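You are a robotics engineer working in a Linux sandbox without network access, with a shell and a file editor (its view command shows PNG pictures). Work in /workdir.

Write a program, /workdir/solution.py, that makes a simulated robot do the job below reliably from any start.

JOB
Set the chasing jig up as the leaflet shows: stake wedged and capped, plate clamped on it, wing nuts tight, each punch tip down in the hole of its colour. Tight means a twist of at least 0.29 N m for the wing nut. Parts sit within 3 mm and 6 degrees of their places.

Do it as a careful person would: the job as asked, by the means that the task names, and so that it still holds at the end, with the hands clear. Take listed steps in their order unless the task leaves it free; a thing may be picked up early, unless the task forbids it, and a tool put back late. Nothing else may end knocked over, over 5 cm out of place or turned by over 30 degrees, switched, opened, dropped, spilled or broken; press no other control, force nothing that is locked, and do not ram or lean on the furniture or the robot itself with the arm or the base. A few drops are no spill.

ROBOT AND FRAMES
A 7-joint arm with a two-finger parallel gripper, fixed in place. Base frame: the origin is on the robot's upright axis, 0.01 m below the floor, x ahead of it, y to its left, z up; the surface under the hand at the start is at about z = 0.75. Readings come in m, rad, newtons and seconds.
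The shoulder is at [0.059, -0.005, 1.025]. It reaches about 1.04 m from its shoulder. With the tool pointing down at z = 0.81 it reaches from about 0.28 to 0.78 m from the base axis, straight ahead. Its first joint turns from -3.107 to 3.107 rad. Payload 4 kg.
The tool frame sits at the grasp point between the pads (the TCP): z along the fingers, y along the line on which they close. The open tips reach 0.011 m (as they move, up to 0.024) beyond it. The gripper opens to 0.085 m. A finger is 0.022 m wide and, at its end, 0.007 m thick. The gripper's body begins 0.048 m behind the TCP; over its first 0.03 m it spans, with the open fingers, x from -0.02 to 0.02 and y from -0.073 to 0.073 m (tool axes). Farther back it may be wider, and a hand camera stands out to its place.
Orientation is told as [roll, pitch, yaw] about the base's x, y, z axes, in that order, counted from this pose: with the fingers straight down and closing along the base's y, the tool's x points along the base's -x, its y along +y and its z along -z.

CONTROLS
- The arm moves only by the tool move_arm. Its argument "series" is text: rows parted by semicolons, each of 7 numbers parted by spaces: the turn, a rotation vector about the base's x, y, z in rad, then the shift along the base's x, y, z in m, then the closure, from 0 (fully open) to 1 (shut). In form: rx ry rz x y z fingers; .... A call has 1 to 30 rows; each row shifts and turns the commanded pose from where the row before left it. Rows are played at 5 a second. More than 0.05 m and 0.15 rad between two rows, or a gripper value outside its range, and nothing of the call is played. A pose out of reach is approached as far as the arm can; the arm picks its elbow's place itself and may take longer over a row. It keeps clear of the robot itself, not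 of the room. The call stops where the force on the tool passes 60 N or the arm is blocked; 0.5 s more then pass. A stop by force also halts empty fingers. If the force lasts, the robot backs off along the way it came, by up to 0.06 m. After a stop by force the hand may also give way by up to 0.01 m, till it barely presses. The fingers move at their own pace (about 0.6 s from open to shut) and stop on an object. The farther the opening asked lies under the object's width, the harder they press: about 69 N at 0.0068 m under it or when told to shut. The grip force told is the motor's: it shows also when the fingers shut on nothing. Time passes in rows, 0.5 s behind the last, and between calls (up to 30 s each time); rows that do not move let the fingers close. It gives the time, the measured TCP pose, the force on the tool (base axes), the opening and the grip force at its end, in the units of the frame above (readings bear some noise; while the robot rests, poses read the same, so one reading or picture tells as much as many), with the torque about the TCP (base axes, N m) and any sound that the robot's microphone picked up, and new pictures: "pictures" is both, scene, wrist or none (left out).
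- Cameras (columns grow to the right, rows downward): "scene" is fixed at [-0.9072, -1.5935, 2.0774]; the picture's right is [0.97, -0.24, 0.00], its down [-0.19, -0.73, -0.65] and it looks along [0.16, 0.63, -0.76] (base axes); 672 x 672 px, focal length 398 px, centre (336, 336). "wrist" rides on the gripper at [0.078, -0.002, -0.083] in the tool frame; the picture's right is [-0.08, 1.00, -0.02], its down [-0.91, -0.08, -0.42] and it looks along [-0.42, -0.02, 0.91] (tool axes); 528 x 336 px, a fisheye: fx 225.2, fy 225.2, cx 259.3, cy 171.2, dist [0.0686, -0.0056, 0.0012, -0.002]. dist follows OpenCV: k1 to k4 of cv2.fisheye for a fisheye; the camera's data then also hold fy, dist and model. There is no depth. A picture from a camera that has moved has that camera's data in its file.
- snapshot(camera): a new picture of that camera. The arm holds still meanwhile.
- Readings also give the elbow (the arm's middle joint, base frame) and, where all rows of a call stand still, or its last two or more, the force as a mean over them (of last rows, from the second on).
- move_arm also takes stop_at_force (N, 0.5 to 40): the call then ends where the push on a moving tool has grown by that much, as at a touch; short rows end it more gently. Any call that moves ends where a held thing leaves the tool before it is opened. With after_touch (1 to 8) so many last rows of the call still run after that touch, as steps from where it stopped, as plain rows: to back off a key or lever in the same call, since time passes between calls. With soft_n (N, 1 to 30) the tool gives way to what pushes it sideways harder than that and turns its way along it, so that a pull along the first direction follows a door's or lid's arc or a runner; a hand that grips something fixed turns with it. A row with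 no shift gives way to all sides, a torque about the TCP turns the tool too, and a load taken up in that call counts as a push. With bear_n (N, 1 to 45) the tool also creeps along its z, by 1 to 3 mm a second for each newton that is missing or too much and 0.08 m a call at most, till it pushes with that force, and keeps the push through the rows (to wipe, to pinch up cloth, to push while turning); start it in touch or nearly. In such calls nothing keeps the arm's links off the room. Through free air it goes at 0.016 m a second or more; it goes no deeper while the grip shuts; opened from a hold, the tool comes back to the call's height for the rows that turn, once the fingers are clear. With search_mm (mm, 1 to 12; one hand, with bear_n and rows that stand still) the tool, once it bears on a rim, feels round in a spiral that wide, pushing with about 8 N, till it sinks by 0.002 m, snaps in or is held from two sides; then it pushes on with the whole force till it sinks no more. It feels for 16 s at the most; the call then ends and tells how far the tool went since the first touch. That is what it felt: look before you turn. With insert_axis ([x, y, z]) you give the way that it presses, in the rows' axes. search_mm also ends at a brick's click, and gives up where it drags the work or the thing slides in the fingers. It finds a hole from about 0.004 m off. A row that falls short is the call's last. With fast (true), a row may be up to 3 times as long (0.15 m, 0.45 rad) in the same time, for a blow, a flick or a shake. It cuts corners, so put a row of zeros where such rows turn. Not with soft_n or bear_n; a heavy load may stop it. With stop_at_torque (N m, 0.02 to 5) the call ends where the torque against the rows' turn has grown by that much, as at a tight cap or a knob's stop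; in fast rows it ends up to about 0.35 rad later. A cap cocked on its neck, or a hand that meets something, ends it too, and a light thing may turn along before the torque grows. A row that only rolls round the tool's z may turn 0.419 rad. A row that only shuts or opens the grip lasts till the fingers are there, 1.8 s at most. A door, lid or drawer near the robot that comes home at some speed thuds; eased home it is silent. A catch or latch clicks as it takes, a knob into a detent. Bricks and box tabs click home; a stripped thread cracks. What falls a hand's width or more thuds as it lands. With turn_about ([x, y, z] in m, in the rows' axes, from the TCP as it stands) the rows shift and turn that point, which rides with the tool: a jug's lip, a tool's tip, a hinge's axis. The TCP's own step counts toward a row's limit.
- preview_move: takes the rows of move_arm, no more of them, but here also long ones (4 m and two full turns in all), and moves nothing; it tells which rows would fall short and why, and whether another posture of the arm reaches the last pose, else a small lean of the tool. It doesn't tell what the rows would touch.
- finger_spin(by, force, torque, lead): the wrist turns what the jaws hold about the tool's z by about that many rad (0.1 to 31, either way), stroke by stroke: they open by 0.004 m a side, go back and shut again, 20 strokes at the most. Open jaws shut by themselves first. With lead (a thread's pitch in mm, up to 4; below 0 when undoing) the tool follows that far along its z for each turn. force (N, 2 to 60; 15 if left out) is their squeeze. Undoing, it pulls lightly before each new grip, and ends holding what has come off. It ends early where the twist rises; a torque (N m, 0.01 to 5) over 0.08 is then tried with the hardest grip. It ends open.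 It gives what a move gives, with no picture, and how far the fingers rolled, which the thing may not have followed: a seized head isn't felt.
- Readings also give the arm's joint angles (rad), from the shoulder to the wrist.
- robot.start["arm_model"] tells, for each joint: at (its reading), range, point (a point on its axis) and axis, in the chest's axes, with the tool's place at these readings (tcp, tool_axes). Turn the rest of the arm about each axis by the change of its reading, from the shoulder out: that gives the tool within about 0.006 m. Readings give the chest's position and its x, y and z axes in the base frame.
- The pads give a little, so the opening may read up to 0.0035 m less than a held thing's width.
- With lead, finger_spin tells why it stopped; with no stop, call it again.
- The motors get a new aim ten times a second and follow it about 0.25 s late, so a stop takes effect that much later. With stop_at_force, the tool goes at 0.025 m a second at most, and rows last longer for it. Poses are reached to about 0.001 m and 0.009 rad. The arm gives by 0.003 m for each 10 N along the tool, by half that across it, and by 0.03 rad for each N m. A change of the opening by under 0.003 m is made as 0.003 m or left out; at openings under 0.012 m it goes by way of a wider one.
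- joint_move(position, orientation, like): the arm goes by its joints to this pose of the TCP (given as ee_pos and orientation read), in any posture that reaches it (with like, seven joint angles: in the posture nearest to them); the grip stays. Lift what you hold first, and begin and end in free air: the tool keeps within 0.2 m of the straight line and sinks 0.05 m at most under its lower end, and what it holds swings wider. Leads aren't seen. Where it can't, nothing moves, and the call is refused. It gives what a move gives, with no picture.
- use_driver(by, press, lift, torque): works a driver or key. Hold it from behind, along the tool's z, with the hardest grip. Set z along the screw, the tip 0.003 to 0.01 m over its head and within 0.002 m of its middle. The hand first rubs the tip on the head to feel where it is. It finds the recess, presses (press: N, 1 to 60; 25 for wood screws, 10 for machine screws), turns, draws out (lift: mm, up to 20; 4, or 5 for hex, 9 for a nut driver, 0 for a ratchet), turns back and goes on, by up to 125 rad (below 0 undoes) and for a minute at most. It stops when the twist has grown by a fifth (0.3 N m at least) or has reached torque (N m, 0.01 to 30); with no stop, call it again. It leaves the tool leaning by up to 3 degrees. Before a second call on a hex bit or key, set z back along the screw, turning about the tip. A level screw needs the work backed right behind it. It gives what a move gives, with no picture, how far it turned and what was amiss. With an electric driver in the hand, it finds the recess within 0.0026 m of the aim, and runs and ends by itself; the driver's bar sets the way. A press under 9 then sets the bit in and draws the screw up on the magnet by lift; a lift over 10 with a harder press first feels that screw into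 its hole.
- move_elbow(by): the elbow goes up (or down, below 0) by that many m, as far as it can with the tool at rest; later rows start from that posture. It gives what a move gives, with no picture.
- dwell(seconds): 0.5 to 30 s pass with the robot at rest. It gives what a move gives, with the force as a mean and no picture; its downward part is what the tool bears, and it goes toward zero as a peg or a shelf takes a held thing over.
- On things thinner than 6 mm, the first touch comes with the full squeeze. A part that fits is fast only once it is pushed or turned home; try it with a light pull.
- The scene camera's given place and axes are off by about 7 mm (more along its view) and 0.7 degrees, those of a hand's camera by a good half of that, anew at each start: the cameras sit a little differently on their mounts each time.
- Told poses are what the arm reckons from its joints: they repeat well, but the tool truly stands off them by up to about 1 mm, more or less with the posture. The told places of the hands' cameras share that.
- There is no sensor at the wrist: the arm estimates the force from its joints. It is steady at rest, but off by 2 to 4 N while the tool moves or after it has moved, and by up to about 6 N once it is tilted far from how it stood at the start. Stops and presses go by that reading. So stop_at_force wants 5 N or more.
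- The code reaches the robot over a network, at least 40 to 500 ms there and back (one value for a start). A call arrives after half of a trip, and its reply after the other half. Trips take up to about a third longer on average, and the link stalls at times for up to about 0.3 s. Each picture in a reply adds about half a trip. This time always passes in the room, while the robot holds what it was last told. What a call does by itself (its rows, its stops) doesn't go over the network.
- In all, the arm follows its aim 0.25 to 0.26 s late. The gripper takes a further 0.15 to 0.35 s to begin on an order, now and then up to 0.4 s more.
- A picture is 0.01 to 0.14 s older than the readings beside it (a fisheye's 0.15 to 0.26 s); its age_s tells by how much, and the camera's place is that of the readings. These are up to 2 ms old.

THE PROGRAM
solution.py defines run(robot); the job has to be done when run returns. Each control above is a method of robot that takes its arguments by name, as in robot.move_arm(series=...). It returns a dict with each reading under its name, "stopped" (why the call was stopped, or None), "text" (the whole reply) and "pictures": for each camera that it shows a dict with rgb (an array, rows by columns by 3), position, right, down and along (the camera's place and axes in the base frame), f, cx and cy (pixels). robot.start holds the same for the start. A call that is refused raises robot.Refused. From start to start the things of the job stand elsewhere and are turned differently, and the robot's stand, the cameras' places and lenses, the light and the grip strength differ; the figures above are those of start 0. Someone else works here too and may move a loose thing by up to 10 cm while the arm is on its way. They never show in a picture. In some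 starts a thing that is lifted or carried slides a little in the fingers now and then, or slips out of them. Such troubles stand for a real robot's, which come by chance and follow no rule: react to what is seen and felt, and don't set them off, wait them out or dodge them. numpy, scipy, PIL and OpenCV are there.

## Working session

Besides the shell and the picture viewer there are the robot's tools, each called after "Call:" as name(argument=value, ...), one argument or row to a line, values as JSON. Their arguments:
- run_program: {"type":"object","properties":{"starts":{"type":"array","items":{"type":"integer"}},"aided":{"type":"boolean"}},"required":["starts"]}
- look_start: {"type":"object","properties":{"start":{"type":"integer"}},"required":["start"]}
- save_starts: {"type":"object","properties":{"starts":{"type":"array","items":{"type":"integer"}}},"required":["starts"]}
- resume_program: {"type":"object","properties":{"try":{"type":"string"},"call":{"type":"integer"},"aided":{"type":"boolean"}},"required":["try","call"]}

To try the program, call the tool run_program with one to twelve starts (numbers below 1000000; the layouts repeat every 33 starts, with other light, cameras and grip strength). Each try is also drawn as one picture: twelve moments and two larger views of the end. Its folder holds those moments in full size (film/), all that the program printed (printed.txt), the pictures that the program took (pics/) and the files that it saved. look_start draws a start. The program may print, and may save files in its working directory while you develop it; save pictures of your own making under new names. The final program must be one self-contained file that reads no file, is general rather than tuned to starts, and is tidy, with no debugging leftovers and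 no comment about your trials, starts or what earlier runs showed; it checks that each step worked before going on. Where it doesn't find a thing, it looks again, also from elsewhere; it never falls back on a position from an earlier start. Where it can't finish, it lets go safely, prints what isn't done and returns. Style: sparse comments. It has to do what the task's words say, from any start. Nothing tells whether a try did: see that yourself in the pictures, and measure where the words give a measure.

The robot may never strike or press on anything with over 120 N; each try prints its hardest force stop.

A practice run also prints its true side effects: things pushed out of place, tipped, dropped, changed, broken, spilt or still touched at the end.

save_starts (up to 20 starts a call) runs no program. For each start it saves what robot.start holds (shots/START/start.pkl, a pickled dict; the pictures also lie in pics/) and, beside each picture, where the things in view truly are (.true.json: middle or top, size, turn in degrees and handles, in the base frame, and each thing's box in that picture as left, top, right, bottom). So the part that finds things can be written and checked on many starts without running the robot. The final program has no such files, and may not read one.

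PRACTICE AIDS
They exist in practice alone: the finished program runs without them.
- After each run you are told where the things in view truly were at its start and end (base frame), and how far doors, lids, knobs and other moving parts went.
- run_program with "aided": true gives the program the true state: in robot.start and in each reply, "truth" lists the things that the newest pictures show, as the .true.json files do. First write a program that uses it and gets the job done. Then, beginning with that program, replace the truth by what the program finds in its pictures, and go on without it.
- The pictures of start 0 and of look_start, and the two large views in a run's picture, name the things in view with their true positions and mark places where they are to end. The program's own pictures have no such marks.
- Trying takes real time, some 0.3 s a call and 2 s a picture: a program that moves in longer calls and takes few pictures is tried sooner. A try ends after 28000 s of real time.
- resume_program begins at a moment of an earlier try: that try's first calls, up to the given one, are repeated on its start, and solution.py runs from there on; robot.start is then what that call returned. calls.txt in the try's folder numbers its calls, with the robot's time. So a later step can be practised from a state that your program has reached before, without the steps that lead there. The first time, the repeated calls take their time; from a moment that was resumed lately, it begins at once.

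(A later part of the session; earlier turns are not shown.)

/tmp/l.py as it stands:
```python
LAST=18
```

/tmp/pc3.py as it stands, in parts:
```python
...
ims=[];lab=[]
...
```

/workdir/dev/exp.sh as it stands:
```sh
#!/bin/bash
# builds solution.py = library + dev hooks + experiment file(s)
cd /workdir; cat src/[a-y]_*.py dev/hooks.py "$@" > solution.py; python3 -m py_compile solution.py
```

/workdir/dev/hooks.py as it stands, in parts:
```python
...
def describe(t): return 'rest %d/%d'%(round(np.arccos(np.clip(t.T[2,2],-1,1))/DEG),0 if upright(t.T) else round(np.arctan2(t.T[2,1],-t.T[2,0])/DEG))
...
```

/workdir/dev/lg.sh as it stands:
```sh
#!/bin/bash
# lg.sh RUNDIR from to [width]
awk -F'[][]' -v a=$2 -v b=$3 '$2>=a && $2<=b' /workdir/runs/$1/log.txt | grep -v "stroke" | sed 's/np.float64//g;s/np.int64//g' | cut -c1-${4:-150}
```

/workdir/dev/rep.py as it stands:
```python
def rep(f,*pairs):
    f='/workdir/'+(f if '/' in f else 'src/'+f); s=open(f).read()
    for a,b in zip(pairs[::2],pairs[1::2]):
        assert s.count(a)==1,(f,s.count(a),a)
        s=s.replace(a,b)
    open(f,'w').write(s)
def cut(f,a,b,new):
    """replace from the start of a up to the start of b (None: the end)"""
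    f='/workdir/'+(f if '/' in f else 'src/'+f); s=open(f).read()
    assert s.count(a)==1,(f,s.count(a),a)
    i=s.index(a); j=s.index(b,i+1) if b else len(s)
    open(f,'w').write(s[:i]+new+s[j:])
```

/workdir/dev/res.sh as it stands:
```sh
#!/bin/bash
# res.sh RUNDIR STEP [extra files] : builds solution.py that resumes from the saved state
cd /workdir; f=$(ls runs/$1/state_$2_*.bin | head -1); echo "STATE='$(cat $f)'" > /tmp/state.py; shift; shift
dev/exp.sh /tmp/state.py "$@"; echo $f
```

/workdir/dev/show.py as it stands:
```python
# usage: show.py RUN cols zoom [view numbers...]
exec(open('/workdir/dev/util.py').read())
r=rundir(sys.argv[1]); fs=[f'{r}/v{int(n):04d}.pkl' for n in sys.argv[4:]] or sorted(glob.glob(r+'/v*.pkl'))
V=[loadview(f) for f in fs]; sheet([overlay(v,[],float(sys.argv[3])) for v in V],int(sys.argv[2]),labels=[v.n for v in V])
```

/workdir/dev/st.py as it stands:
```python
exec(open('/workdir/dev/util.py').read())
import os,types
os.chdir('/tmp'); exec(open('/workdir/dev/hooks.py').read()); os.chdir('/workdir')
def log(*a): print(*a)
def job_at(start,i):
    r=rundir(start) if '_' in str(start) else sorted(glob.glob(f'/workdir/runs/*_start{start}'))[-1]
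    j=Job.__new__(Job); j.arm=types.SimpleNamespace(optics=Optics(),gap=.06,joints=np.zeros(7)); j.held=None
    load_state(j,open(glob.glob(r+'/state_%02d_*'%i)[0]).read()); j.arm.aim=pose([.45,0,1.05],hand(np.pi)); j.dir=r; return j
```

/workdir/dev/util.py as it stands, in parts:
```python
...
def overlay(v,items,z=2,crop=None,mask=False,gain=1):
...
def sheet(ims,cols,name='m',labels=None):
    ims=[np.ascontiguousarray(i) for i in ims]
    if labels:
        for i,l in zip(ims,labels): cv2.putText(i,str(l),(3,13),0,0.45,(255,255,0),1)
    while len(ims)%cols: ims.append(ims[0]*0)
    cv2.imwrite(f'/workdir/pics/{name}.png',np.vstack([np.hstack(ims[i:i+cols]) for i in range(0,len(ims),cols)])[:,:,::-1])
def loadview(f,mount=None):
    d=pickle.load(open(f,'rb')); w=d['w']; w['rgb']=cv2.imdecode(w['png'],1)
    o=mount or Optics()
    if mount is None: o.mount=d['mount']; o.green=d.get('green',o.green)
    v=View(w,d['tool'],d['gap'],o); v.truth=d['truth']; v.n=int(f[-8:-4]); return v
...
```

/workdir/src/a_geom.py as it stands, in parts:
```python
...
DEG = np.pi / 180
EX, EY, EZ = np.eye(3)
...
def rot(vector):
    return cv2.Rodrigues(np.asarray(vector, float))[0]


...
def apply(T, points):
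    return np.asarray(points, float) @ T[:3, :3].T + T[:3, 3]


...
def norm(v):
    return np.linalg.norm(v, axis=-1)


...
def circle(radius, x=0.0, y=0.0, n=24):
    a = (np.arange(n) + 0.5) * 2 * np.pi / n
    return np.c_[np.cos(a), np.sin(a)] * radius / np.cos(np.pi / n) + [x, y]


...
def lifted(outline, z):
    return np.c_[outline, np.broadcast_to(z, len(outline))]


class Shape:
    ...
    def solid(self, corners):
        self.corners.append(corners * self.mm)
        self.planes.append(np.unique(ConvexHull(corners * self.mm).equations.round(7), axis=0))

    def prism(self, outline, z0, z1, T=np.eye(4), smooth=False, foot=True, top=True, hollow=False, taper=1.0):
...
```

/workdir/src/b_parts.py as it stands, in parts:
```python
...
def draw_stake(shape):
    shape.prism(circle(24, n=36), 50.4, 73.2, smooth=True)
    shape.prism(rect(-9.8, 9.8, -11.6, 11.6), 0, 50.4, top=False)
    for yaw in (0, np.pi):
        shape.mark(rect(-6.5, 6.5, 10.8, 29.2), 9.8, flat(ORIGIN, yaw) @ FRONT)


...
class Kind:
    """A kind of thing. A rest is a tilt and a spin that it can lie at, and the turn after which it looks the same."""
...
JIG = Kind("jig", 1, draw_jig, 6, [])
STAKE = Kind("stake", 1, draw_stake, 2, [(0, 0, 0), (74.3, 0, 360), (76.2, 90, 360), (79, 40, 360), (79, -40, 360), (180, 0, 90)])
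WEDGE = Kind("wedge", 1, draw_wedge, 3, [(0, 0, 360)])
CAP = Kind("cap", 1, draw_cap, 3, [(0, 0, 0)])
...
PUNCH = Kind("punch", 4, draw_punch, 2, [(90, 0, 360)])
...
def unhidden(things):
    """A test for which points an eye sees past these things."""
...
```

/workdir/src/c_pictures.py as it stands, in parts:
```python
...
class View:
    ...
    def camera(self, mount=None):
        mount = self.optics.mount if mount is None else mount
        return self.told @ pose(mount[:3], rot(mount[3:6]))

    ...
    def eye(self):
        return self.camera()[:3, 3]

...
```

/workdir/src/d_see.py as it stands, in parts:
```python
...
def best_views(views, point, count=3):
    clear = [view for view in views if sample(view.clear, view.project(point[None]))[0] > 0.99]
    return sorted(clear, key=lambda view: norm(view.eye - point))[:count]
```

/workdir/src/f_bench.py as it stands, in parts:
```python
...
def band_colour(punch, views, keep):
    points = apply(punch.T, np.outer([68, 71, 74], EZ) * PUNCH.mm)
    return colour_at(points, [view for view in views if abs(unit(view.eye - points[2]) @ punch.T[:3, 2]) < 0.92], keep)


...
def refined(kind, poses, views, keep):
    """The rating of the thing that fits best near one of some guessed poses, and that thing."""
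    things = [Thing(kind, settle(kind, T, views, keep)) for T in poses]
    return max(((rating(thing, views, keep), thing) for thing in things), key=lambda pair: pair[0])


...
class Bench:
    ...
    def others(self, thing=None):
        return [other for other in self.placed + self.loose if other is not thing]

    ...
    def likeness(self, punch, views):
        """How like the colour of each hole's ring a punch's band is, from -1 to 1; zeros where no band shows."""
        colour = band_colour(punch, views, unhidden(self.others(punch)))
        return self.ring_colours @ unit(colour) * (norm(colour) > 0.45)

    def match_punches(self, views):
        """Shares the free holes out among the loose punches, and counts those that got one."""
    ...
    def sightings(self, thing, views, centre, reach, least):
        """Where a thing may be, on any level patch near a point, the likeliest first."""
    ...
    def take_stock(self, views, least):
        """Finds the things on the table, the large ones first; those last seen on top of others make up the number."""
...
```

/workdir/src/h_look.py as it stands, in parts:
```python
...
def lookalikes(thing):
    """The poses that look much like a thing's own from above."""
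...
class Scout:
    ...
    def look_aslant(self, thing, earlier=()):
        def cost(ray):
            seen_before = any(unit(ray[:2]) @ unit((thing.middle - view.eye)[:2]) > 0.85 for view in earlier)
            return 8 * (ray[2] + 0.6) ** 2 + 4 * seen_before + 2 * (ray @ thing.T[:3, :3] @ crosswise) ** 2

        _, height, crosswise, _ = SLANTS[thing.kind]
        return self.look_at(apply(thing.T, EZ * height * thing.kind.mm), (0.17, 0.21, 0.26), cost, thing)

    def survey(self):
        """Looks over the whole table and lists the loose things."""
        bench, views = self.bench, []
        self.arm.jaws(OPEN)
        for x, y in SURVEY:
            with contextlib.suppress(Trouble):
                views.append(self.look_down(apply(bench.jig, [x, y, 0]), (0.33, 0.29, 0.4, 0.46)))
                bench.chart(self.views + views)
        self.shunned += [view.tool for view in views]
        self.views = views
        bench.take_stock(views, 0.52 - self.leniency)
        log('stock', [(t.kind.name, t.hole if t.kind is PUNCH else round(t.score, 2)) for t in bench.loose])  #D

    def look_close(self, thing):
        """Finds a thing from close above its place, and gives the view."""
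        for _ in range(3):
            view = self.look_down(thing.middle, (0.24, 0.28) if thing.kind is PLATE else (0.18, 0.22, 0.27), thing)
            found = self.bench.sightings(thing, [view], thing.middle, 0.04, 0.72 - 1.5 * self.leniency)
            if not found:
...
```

View /workdir/pics/m.png

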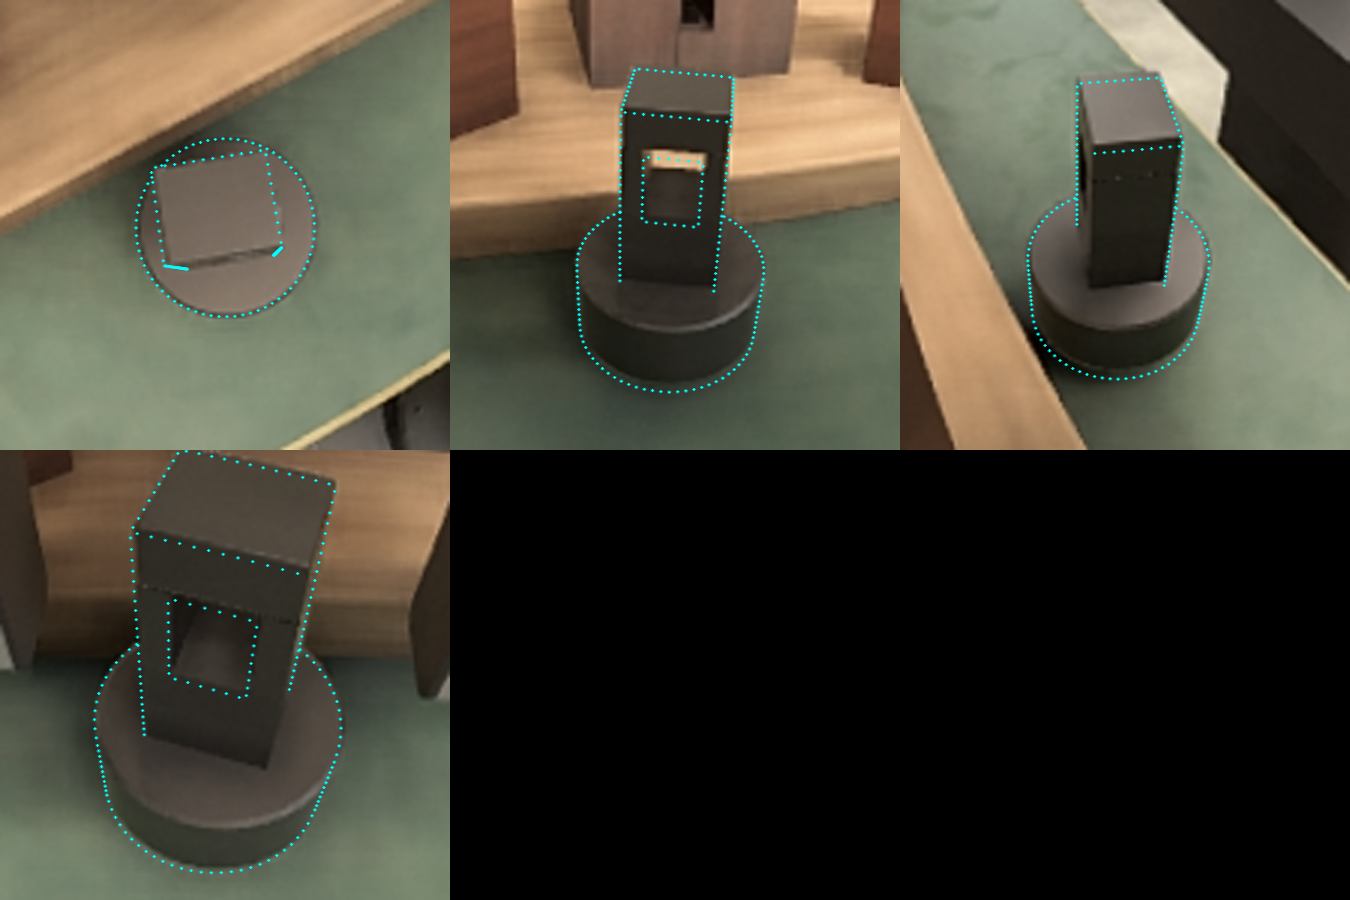

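```bash
cd /workdir && python3 - <<'E'
exec(open('/workdir/dev/rep.py').read())
rep('b_parts.py','''    shape.prism(circle(24, n=36), 50.4, 73.2, smooth=True)
''','''    shape.prism(circle(24, n=36), 50.4, 73.2, smooth=True)
    shape.solid(np.vstack([lifted(circle(3, n=4), z) for z in (73.2, 76)]))
''')
E
cat > /tmp/a.py <<'E'
exec(open('/workdir/dev/st.py').read())
j=job_at('61_3011',2); s=[t for t in j.bench.loose if t.kind is STAKE][0]
keep=unhidden(j.bench.others(s))
for n in (36,38,72,94,118,137,193,209):
    v=loadview(f'{j.dir}/v{n:04d}.pkl')
    f=j.bench.sightings(s,[v],np.array([.304,.21,.77]),0.04,0.3)
E
python3 /tmp/a.py; grep -n "STAKE" src/*.py | grep -v "^src/b_" | cut -c1-170; grep -c REFUSED runs/061_start3011/log.txt; echo "LAST=4" > /tmp/l.py; dev/res.sh 061_start3011 02 /tmp/l.py; sed -n 34,38p runs/061_start3011/calls.txt | cut -c1-120
```

```text
sighted stake 0.04 0.75 rest 180/0 0 
sighted stake 0.04 0.63 rest 180/0 0 
sighted stake 0.04 0.68 rest 180/0 0 
sighted stake 0.04 0.7 rest 180/0 0 
sighted stake 0.04 0.68 rest 180/0 0 
sighted stake 0.04 0.62 rest 180/0 0 
sighted stake 0.04 0.68 rest 180/0 0 
sighted stake 0.04 0.61 rest 180/0 0 
src/d_see.py:7:ROLLING = {NUT: (1e-4, 0.03, 1e-6), STAKE: (3e-4, 0.3, 0.01)}
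src/f_bench.py:36:    off_colour = {STAKE: warmth - 0.25, DOG: warmth - 0.2, CAP: 0.4 - warmth}.get(thing.kind, 0)
src/f_bench.py:154:        for group in ((PLATE, STAND, KEEPER), (CAP, STAKE), (WEDGE, DOG, NUT), (PUNCH,)):
src/g_plan.py:13:    STAKE: [Grip(0, (0, 0, 62), ANY, 48.3, 8, 8, True)],
src/g_plan.py:89:            cost += 40 * overreach(tool) * (kind is STAKE) + 1.2 * (kind is WEDGE and hold[0, 0] < 0)
src/g_plan.py:110:    axis, width = stake.T[:3, 2], 22.8 * STAKE.mm
src/g_plan.py:112:        if grasp.width > 45 * STAKE.mm:
src/g_plan.py:117:        tip = apply(stake.T, EZ * 61.8 * STAKE.mm) - z * 15.5 * STAKE.mm
src/g_plan.py:128:    if thing.kind is STAKE and abs(thing.T[2, 2]) < 0.4 and not final:
src/h_look.py:9:SLANTS = {STAKE: (2, 18, ORIGIN, range(0, 180, 15)), WEDGE: (1, 9, EX, (0, 180)),
src/i_handle.py:188:        sags, tilts = range(0, 19 if kind in (STAKE, PUNCH) else 10, 3), (0, -7, 7) if kind is PUNCH else (0,)
src/j_job.py:5:STAKE_SEAT, WEDGE_SEAT, CAP_SEAT, PLATE_SEAT, PUNCH_SEAT = 32, -19, 96, 112.5, BOARD_TOP
src/j_job.py:84:        self.fit_part(STAKE, spun(self.seat(0, 0, STAKE_SEAT), (0, np.pi)), BLOCK_TOP - STAKE_SEAT)
0
runs/061_start3011/state_02_32.bin
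34 116.4 s joint_move
35 117.8 s move_arm
36 118.8 s move_arm
37 121.4 s joint_move
38 122.4 s move_arm
```

```bash
cd /workdir && python3 - <<'E'
exec(open('/workdir/dev/rep.py').read())
rep('b_parts.py','''    shape.solid(np.vstack([lifted(circle(3, n=4), z) for z in (73.2, 76)]))
''','')
E
dev/res.sh 061_start3011 02 /tmp/l.py
```

```text
runs/061_start3011/state_02_32.bin
```

Call:
resume_program(
  try="061_start3011",
  call=36,
)

```text
start 3011: the program ran to its end; ended at 438 s after 157 calls; force stops 0; side effects: none; picture: runs/062_start3011/film.png
truly, at the start (base frame, m): round steel stake middle [0.283, 0.226, 0.772], turned -94.0 degrees; pale wedge middle [0.509, 0.592, 0.744], turned -3.0 degrees; leather cap middle [0.583, 0.648, 0.743], turned 75.0 degrees; fish scale plate middle [0.344, 0.503, 0.743], turned 35.0 degrees; clamp dog middle [0.556, -0.327, 0.738], turned -169.0 degrees; clamp dog middle [0.666, -0.019, 0.738], turned -145.0 degrees; clamp dog middle [0.331, -0.012, 0.738], turned 78.0 degrees; red banded punch middle [0.476, -0.172, 0.789], turned 156.0 degrees; yellow banded punch middle [0.479, -0.127, 0.789], turned -130.0 degrees; green banded punch middle [0.483, -0.083, 0.789], turned 173.0 degrees; blue banded punch middle [0.472, -0.216, 0.789], turned -48.0 degrees; wing nut middle [0.575, -0.133, 0.741], turned 96.0 degrees; wing nut middle [0.454, -0.3, 0.741], turned 170.0 degrees; wing nut middle [0.589, -0.189, 0.741], turned -21.0 degrees; punch stand middle [0.478, -0.149, 0.76], turned -95.0 degrees
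truly, at the end (base frame, m): round steel stake middle [0.44, 0.186, 0.806], turned 93.0 degrees; pale wedge middle [0.404, 0.184, 0.79], turned -87.0 degrees; leather cap middle [0.583, 0.648, 0.743], turned 75.0 degrees; fish scale plate middle [0.344, 0.503, 0.743], turned 35.0 degrees; clamp dog middle [0.556, -0.327, 0.738], turned -169.0 degrees; clamp dog middle [0.666, -0.019, 0.738], turned -145.0 degrees; clamp dog middle [0.331, -0.012, 0.738], turned 78.0 degrees; red banded punch middle [0.476, -0.172, 0.789], turned 156.0 degrees; yellow banded punch middle [0.479, -0.127, 0.789], turned -130.0 degrees; green banded punch middle [0.483, -0.083, 0.789], turned 173.0 degrees; blue banded punch middle [0.472, -0.216, 0.789], turned -48.0 degrees; wing nut middle [0.575, -0.133, 0.741], turned 96.0 degrees; wing nut middle [0.454, -0.3, 0.741], turned 170.0 degrees; wing nut middle [0.589, -0.189, 0.741], turned -21.0 degrees; stake keeper middle [0.578, 0.436, 0.754], turned -72.0 degrees; punch stand middle [0.478, -0.149, 0.76], turned -95.0 degrees
The chasing jig is set up.
```

```bash
cd /workdir && dev/lg.sh 062_start3011 0 400 170
```

```text
[0] ===== 2 set the stake t 118.8 cpu 1
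[2] sighted stake 0.04 0.73 rest 180/0 0 
[4] sighted stake 0.04 0.75 rest 180/0 0 
[11]   slant rest 180/0 
[11] plan stake inf
[11]   detour crosswise 4.99
[15] hover stake 0.59 [ 2.5 -0.2  0. ] 
[18] gripped stake -0.4 71.0 lean 40
[19] ref [ 0.3 -0.5 -0.2] 
[27] reseat stake 0.72 0.89 [ 0.1 -1.4 -2.1] [-0.3  5.1  0.1]  gap 0.0
[28] set down -1.7
[33] sighted stake 0.04 0.84 rest 79/-11 1 
[37]   slant rest 77/86 
[37] plan stake inf
[37]   detour righted 2.85
[43] hover stake 0.57 [-0.6 -0.7 -0. ] 
[45] gripped stake 0.2 70.5 lean 30
[46] ref [0.4 0.2 0.2] 
[54] reseat stake 0.68 0.98 [ 1.1 -1.2  1.6] [ 0.1  3.8 -0.1]  gap 0.2
[54]    SLID 
[56] set down 1.7
[62] sighted stake 0.04 1.03 rest 74/1 0 
[64] sighted stake 0.04 1.04 rest 74/-1 0 
[70]   slant rest 74/0 
[70] plan stake inf
[70]   detour righted 4.16
[76] hover stake 1.09 [ 0.  -0.3 -0.1] 
[78] gripped stake 2.5 70.6 lean 22
[79] ref [-0.5 -0.8  0.3] 
[87] reseat stake 1.36 1.38 [ 0.5 -0.6 -2.2] [ 0.1 -1.5 -0.1]  gap 2.5
[88] set down -0.6
[94] sighted stake 0.04 1.27 rest 0/0 0 
[102]   slant rest 0/0 
[102] plan stake 0.36
[108] hover stake 1.15 [-0.1 -0.3 -0. ] 
[111] gripped stake -0.4 70.6 lean 0
[112] ref [-0.3  0.4  0. ] 
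[120] reseat stake 1.54 1.54 [-0.2 -0.2 -0.2] [-0.1 -0.1  0. ]  gap 0.0
[120] jig shift [-0. -0.  0.] 0.9
[123] pressed -0.1 [ 0.1  0.  -0.1] [ 0.5 -0.5 -5.3]
[126] confirm stake 0.64 [ 0.8 -0.  -0. ] 
[126] ===== 3 feed the wedge t 370.9 cpu 16
[130] sighted wedge 0.04 1.16 rest 0/0 0 
[133]   slant rest 0/0 
[133] plan wedge 1.15
[138] hover wedge 1.22 [-1.2 -0.2  0. ] 
[141] gripped wedge -0.1 70.5 lean 0
[142] ref [ 0.   0.5 -0. ] 
[151] reseat wedge 1.81 1.86 [ 0.  -0.2 -0.8] [ 0.  -0.9  0.1]  gap 0.0
[151] jig shift [ 0.1 -0.1  0. ] 1.0
[154] pressed -1.2 [ 1.1  1.  -0.7] [-0.3  0.3  0.9]
[157] ===== end t 438.2
```

```bash
cd /workdir && python3 dev/show.py 62_3011 2 1.3 33 35 37 43 54 62
```

```text
(no output)
```

View /workdir/pics/m.png

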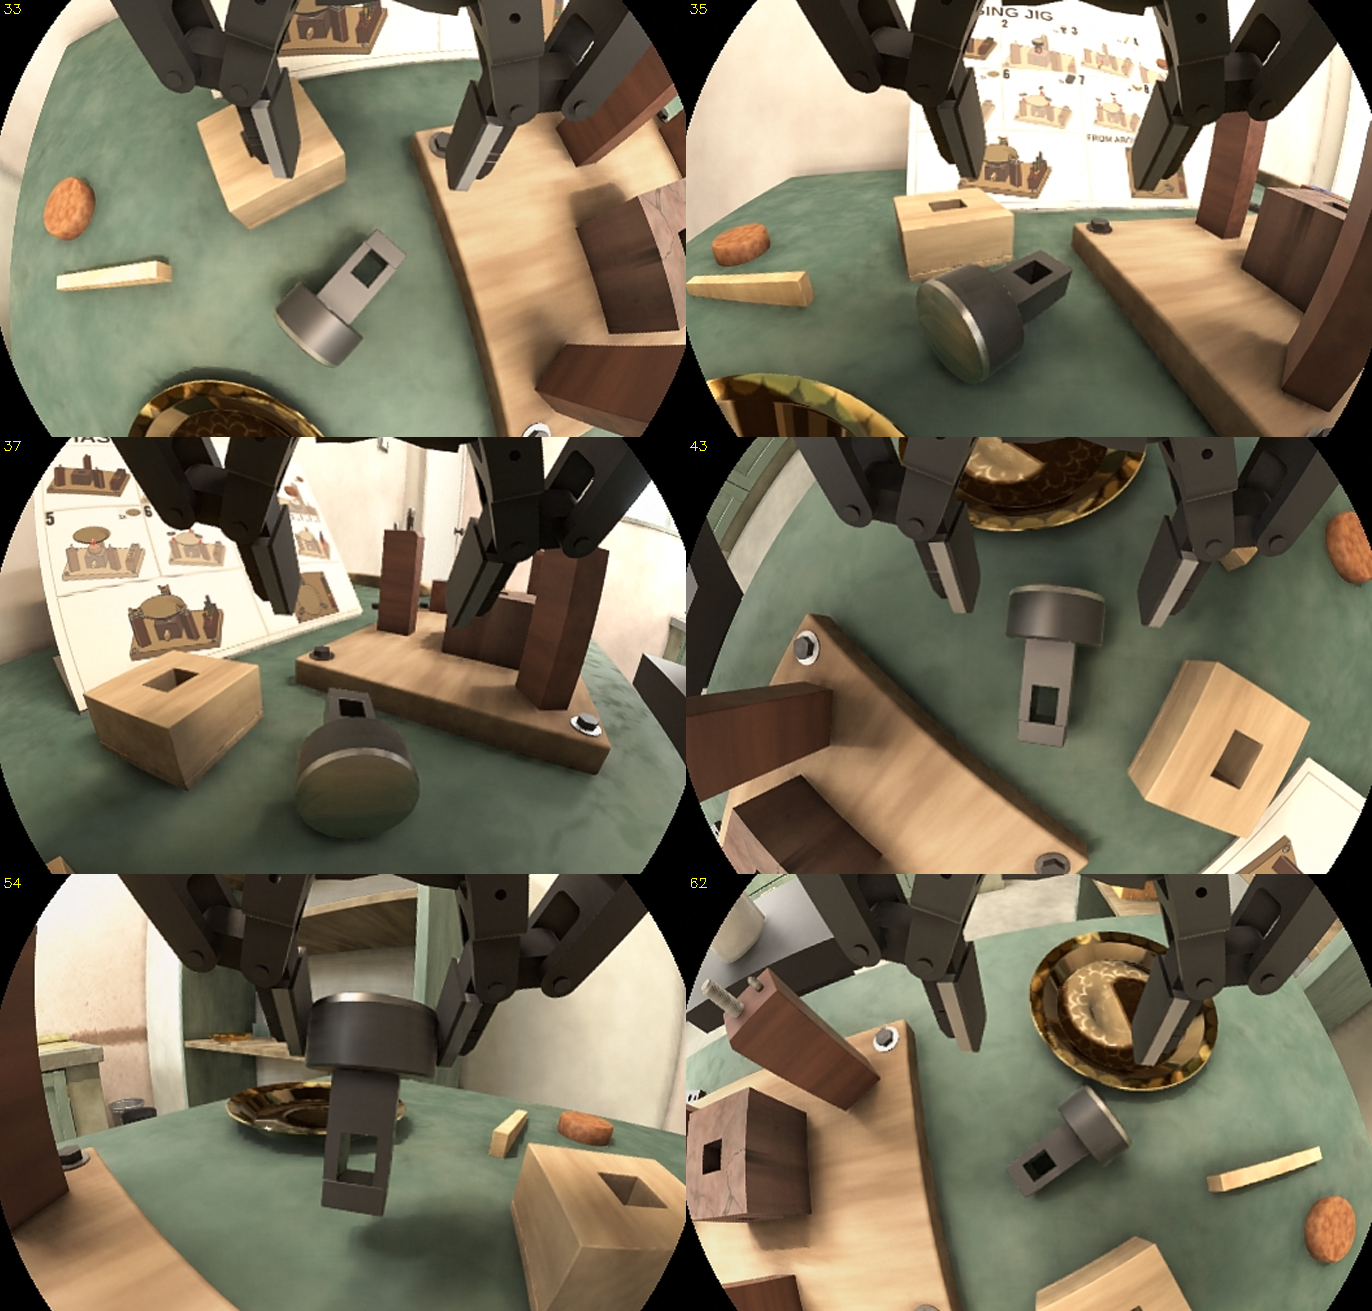

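```bash
cd /workdir && python3 - <<'E'
exec(open('/workdir/dev/rep.py').read())
rep('b_parts.py','''STAKE = Kind("stake", 1, draw_stake, 2, [(0, 0, 0), (74.3, 0, 360), (76.2, 90, 360), (79, 40, 360), (79, -40, 360), (180, 0, 90)])''',
'''STAKE = Kind("stake", 1, draw_stake, 2, [(0, 0, 0), (74.3, 0, 360), (76.2, 90, 360), (79, 40, 360), (79, -40, 360),
                                         (90, 0, 360), (90, 60, 360), (90, -60, 360), (180, 0, 90)])''')
E
cat > /tmp/a.py <<'E'
exec(open('/workdir/dev/st.py').read())
import re
def log(*a): pass
for d in sorted(glob.glob('/workdir/runs/05[3-9]*')+glob.glob('/workdir/runs/06*')):
    L=open(d+'/log.txt').read()
    M=re.findall(r'\[(\d+)\] sighted stake 0.04 (\S+) rest ([789]\d/\S+) .*\n(?:.*REFUSED.*\n)*\[(\d+)\]   slant rest (\S+)',L)
    if not M: continue
    key=d.split('/')[-1].replace('start','')
    try: j=job_at('61_3011' if key=='062_3011' else key,2)
    except Exception as e: print(key,'skip'); continue
    s=[t for t in j.bench.loose if t.kind is STAKE][0]; keep=unhidden(j.bench.others(s))
    for a,sc,r0,b,r1 in M:
        V=[loadview(f) for f in sorted(glob.glob(d+'/v*.pkl')) if int(a)<=int(f[-8:-4])<=int(b)]
        v=V[0]; ray=v.camera()[:3,:3]@rot(EX*12*DEG)[:,2]; p=v.eye+ray*(j.bench.z+0.02-v.eye[2])/ray[2]
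        f=j.bench.sightings(s,[v],p,0.04,0.5)
        if not f: print(key,a,'none'); continue
        s.T=f[0].T; d0=describe(s); score,t=refined(STAKE,lookalikes(s),V,keep)
        print(key,a,sc,r0,r1,'->',d0,describe(t),round(score,2))
E
python3 /tmp/a.py
```

```text
053_135 9 1.0 79/45 79/45 -> rest 79/45 rest 79/45 0.98
062_3011 33 0.84 79/-11 77/86 -> rest 90/0 rest 90/-8 1.0
062_3011 64 1.04 74/-1 74/0 -> rest 74/-1 rest 74/0 0.98
```

```bash
cd /workdir && grep -l "sighted stake 0.04 [0-9.]* rest [78]" runs/*/log.txt | tr '\n' ' '; sed -i "s#glob.glob('/workdir/runs/05\[3-9\]\*')#glob.glob('/workdir/runs/0[345]*')#; s#L=open(d+'/log.txt').read()#L=open(d+'/log.txt').read() if os.path.exists(d+'/log.txt') else ''#; s#        v=V\[0\];#        if not V: continue\n        v=V[0];#" /tmp/a.py; python3 /tmp/a.py; df -h /workdir | tail -1
```

```text
runs/046_start112/log.txt runs/048_start124/log.txt runs/049_start124/log.txt runs/050_start135/log.txt runs/051_start135/log.txt runs/052_start135/log.txt runs/053_start135/log.txt runs/062_start3011/log.txt 046_112 8 0.85 79/-45 80/-45 -> rest 79/-45 rest 80/-45 0.79
046_112 34 1.08 79/-45 79/-45 -> rest 79/-45 rest 79/-45 1.03
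048_124 41 0.92 74/0 73/0 -> rest 74/0 rest 73/0 0.92
048_124 51 1.0 74/1 74/0 -> rest 74/1 rest 74/0 0.9
048_124 57 1.0 74/1 74/0 -> rest 74/1 rest 74/0 0.9
048_124 63 1.02 74/1 74/0 -> rest 74/1 rest 74/0 0.92
048_124 69 1.01 74/1 74/0 -> rest 74/1 rest 74/0 0.92
048_124 75 1.02 74/1 74/0 -> rest 74/1 rest 74/0 0.9
048_124 81 1.01 74/0 74/0 -> rest 74/0 rest 74/0 0.9
048_124 87 1.0 74/1 74/-1 -> rest 74/1 rest 74/-1 0.91
048_124 93 1.01 75/0 73/0 -> rest 75/0 rest 73/0 0.91
049_124 8 0.92 74/0 73/0 -> rest 74/0 rest 73/0 0.92
049_124 34 1.1 75/0 73/0 -> rest 75/0 rest 73/0 1.07
050_135 42 1.0 79/45 79/45 -> rest 79/45 rest 79/45 1.0
050_135 52 0.98 79/45 79/45 -> rest 79/45 rest 79/45 0.99
050_135 62 0.99 79/45 79/45 -> rest 79/45 rest 79/45 0.99
050_135 72 0.98 79/45 79/44 -> rest 79/45 rest 79/44 0.99
050_135 82 0.99 79/45 79/45 -> rest 79/45 rest 79/45 1.01
050_135 92 1.0 79/45 79/45 -> rest 79/45 rest 79/45 1.01
050_135 102 0.98 79/45 79/45 -> rest 79/45 rest 79/45 0.99
050_135 112 0.99 79/45 79/45 -> rest 79/45 rest 79/45 1.01
050_135 122 1.0 79/45 79/45 -> rest 79/45 rest 79/45 1.0
052_135 9 0.98 79/45 79/45 -> rest 79/45 rest 79/45 0.96
052_135 42 0.99 79/45 79/45 -> rest 79/45 rest 79/45 0.99
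052_135 78 1.01 79/45 79/45 -> rest 79/45 rest 79/45 0.99
053_135 9 1.0 79/45 79/45 -> rest 79/45 rest 79/45 0.98
062_3011 33 0.84 79/-11 77/86 -> rest 90/0 rest 90/-8 1.0
062_3011 64 1.04 74/-1 74/0 -> rest 74/-1 rest 74/0 0.98
/dev/vda        252G  9.8G   72G  12% /
```

```bash
cd /workdir && dev/lg.sh 061_start3015 128 200 170 | grep -v "ref "; echo; dev/lg.sh 061_start3019 680 760 220| grep -v "ref "; echo; dev/lg.sh 061_start3020 635 680 220| grep -v "ref "; grep stock runs/061_start3019/log.txt runs/061_start3020/log.txt | sed 's/np.float64//g;s/np.int64//g;s/[()]//g' | cut -c1-400
```

```text
[129] pressed -1.2 [-0.1  0.1 -1.2] [ 0.1 -0.1  4.2]
[132] confirm cap 0.81 [ 0.2  1.1 -0. ] 
[132] ===== 6 lay the plate t 272.0 cpu 57
[136] sighted plate 0.04 1.34 rest 0/0 0 
[136] plan plate 3.76
[139] hover plate 1.19 [0.6 0.  0. ] 
[141] gripped plate 1.9 40.8 lean 49
[149] plate  0.0019 [-0.3994  0.8525 -0.3371]
[151] plate down 29.9 [-1.2 -0.5  4.6]
[151] TROUBLE the plate did not come down on the cap
[166] TROUBLE the plate is not where it was
[169] sighted plate 0.16 1.32 rest 0/0 0 
[171] sighted plate 0.04 1.43 rest 0/0 0 
[173] sighted plate 0.04 1.42 rest 0/0 0 
[173] plan plate 4.09
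[176] hover plate 1.39 [-0.2 -0.7  0. ] 
[179] gripped plate 0.3 38.9 lean 49
[187] plate  0.0019 [ 0.8857 -0.3153 -0.3408]
[188] plate down 0.0 [ 2.1 -1.2 -1.6]
[191] ===== 7 centre the plate t 362.8 cpu 59
[197] plate at 0.96 [ 1.5 -0.5  0. ] 

[686] twists [0.   0.   0.27 0.57 0.4  0.63 0.87]
[687] borne 0.8
[689] on stud 0.63 [0.  0.  0.2] 
[689] ===== 17 rack punch 1 t 1331.5 cpu 96
[707] stock [('keeper', (1.18)), ('punch stand', (1.06)), ('punch', None), ('punch', (3)), ('punch', (2)), ('punch', (1))]
[707] TROUBLE no punch was found
[726] stock [('keeper', (1.2)), ('punch stand', (1.06)), ('punch', (0)), ('punch', (3)), ('punch', (2)), ('punch', (1))]
[726] TROUBLE no punch was found
[729] punch 1.06 [ 1.    0.04 -0.76 -0.26] 
[729] plan punch 0.02
[733] hover punch 0.93 [-0.6 -0.2  0. ] 
[736] gripped punch 0.7 70.8 lean 0
[744] reseat punch 1.19 1.23 [-0.4  0.5 -0.2] [ 0.  -0.5 -0. ]  gap 0.7
[744] jig shift [-0.3 -0.4  0. ] 0.86
[747] pressed 0.6 [0.3 0.1 0.6] [-2.   0.6  3. ]
[750] confirm punch 0.65 [-0.4  0.3  0. ] 
[750] ===== 18 rack punch 2 t 1477.0 cpu 131
[753] punch 0.94 [ 0.17  1.    0.55 -0.99] 
[753] plan punch 0.11
[758] hover punch 0.94 [ 0.4 -0.3 -0. ] 

[635] twists [0.   0.   0.88 0.78]
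[636] borne 0.76
[638] on stud 0.5 [ 0.  -0.3 -0.3] 
[638] ===== 15 start wing nut 3 t 1292.2 cpu 129
[656] stock [('punch stand', (1.09)), ('punch', (1)), ('punch', (3)), ('punch', (2)), ('punch', (0)), ('keeper', (1.06)), ('wing nut', (0.92))]
[656] TROUBLE no wing nut was found
[658] sighted wing nut 0.04 1.02 rest 121/0 0 
[660]   slant rest 121/0 
[660] plan wing nut inf
[660]   detour crosswise 1.5
[664] hover wing nut 0.99 [-0.5 -0.1  0. ] 
[667] gripped wing nut -0.1 84.9 lean 0
[676] reseat wing nut 1.42 1.44 [-0.1  1.3 -3.3] [ 0.  -2.4 -0. ]  gap 0.0
[677] set down 0.2
runs/061_start3019/log.txt:[33] stock ['keeper', 1.18, 'plate', 1.13, 'punch stand', 1.09, 'punch', None, 'punch', 3, 'punch', 2, 'punch', 1, 'cap', 1.4, 'stake', 0.85, 'wedge', 1.28, 'dog', 1.08, 'dog', 0.94, 'wing nut', 0.87, 'dog', 0.87, 'wing nut', 0.78, 'wing nut', 0.76]
runs/061_start3019/log.txt:[707] stock ['keeper', 1.18, 'punch stand', 1.06, 'punch', None, 'punch', 3, 'punch', 2, 'punch', 1]
runs/061_start3019/log.txt:[726] stock ['keeper', 1.2, 'punch stand', 1.06, 'punch', 0, 'punch', 3, 'punch', 2, 'punch', 1]
runs/061_start3020/log.txt:[32] stock ['punch stand', 1.1, 'punch', 1, 'punch', 3, 'punch', 2, 'punch', 0, 'plate', 1.08, 'keeper', 1.01, 'cap', 1.36, 'stake', 1.07, 'wedge', 1.16, 'dog', 1.13, 'dog', 0.98, 'wing nut', 0.87, 'wing nut', 0.78, 'wing nut', 0.72, 'dog', 0.68]
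runs/061_start3020/log.txt:[474] stock ['keeper', 1.05, 'punch stand', 1.05, 'punch', 1, 'punch', 3, 'punch', 2, 'punch', 0, 'wing nut', 0.72]
runs/061_start3020/log.txt:[656] stock ['punch stand', 1.09, 'punch', 1, 'punch', 3, 'punch', 2, 'punch', 0, 'keeper', 1.06, 'wing nut', 0.92]
```

```bash
cd /workdir && cat > /tmp/a.py <<'E'
exec(open('/workdir/dev/st.py').read())
j=job_at('61_3019',17); p=[t for t in j.bench.loose if t.kind is PUNCH and t.hole is None][0]
keep=unhidden(j.bench.others(p)); ims=[];lab=[]
print(j.bench.ring_colours)
for lo,hi in ((17,33),(690,707)):
    V=[loadview(f) for f in sorted(glob.glob(j.dir+'/v*.pkl')) if lo<=int(f[-8:-4])<=hi]
    V=best_views(V,p.middle,8); print(j.bench.likeness(p,V),band_colour(p,V,keep))
    for v in V:
        c=band_colour(p,[v],keep); print(v.n,c,norm(v.eye-p.middle))
        if c.any(): ims.append(overlay(v,[(PUNCH.shape,p.T,1)],5,crop=(apply(p.T,EZ*.07),25))); lab.append(v.n)
sheet(ims,5,labels=lab)
E
python3 /tmp/a.py
```

```text
[[ 0.9992 -0.0391]
 [ 0.0538 -0.9986]
 [-0.7528 -0.6582]
 [-0.2728  0.9621]]
[0. 0. 0. 0.] [0. 0.]
31 [0. 0.] 0.2732424463127778
33 [0. 0.] 0.3716637074941971
[0. 0. 0. 0.] [0. 0.]
705 [0. 0.] 0.2728978466958099
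702 [0. 0.] 0.37493857884862464
700 [0. 0.] 0.4517716120233003Traceback (most recent call last):
  File "/tmp/a.py", line 11, in <module>
    sheet(ims,5,labels=lab)
    ~~~~~^^^^^^^^^^^^^^^^^^
  File "<string>", line 31, in sheet
    return _nx.concatenate(arrs, 0, dtype=dtype, casting=casting)
           ~~~~~~~~~~~~~~~^^^^^^^^^^^^^^^^^^^^^^^^^^^^^^^^^^^^^^^
ValueError: need at least one array to concatenate
```

View /workdir/pics/m.png

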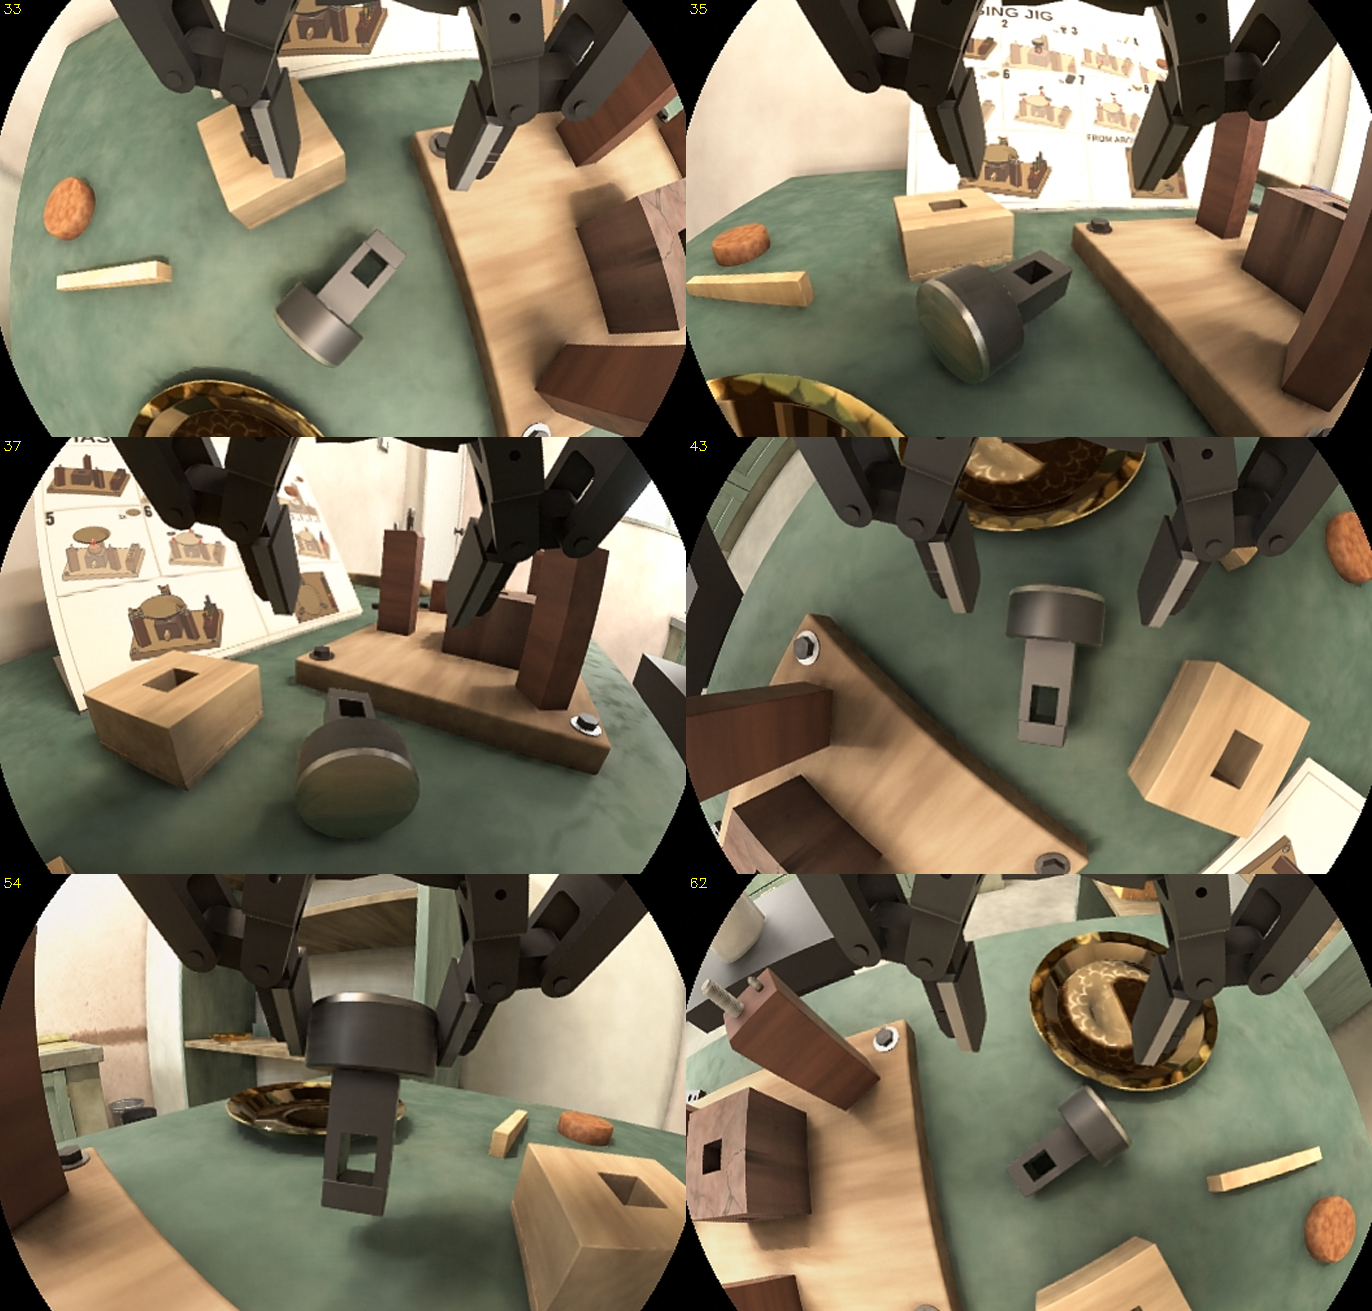

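```bash
cd /workdir && python3 - <<'E'
exec(open('/workdir/dev/rep.py').read())
rep('h_look.py','''        bench.take_stock(views, 0.52 - self.leniency)
''','''        bench.take_stock(views, 0.52 - self.leniency)
        for thing in bench.loose:
            if thing.kind is PUNCH and not band_colour(thing, views, unhidden(bench.others(thing))).any():
                with contextlib.suppress(Trouble):
                    views = views + [self.look_aslant(thing)]
                    bench.match_punches(views)
                    log('band look', thing.hole)  #D
''')
E
dev/exp.sh; cat dev/sum.sh
```

```text
#!/bin/bash
# sum.sh RUNNUMBER : troubles and last step of each start
for d in /workdir/runs/$(printf %03d $1)_start*; do echo "## $(basename $d): $(grep "] =====" $d/log.txt | tail -1 | cut -c1-70)"; grep -E "TROUBLE|DROPPED|SLID|searched|Error|again${2:+|$2}" $d/log.txt | cut -c1-150 | head -${3:-14}; done
```

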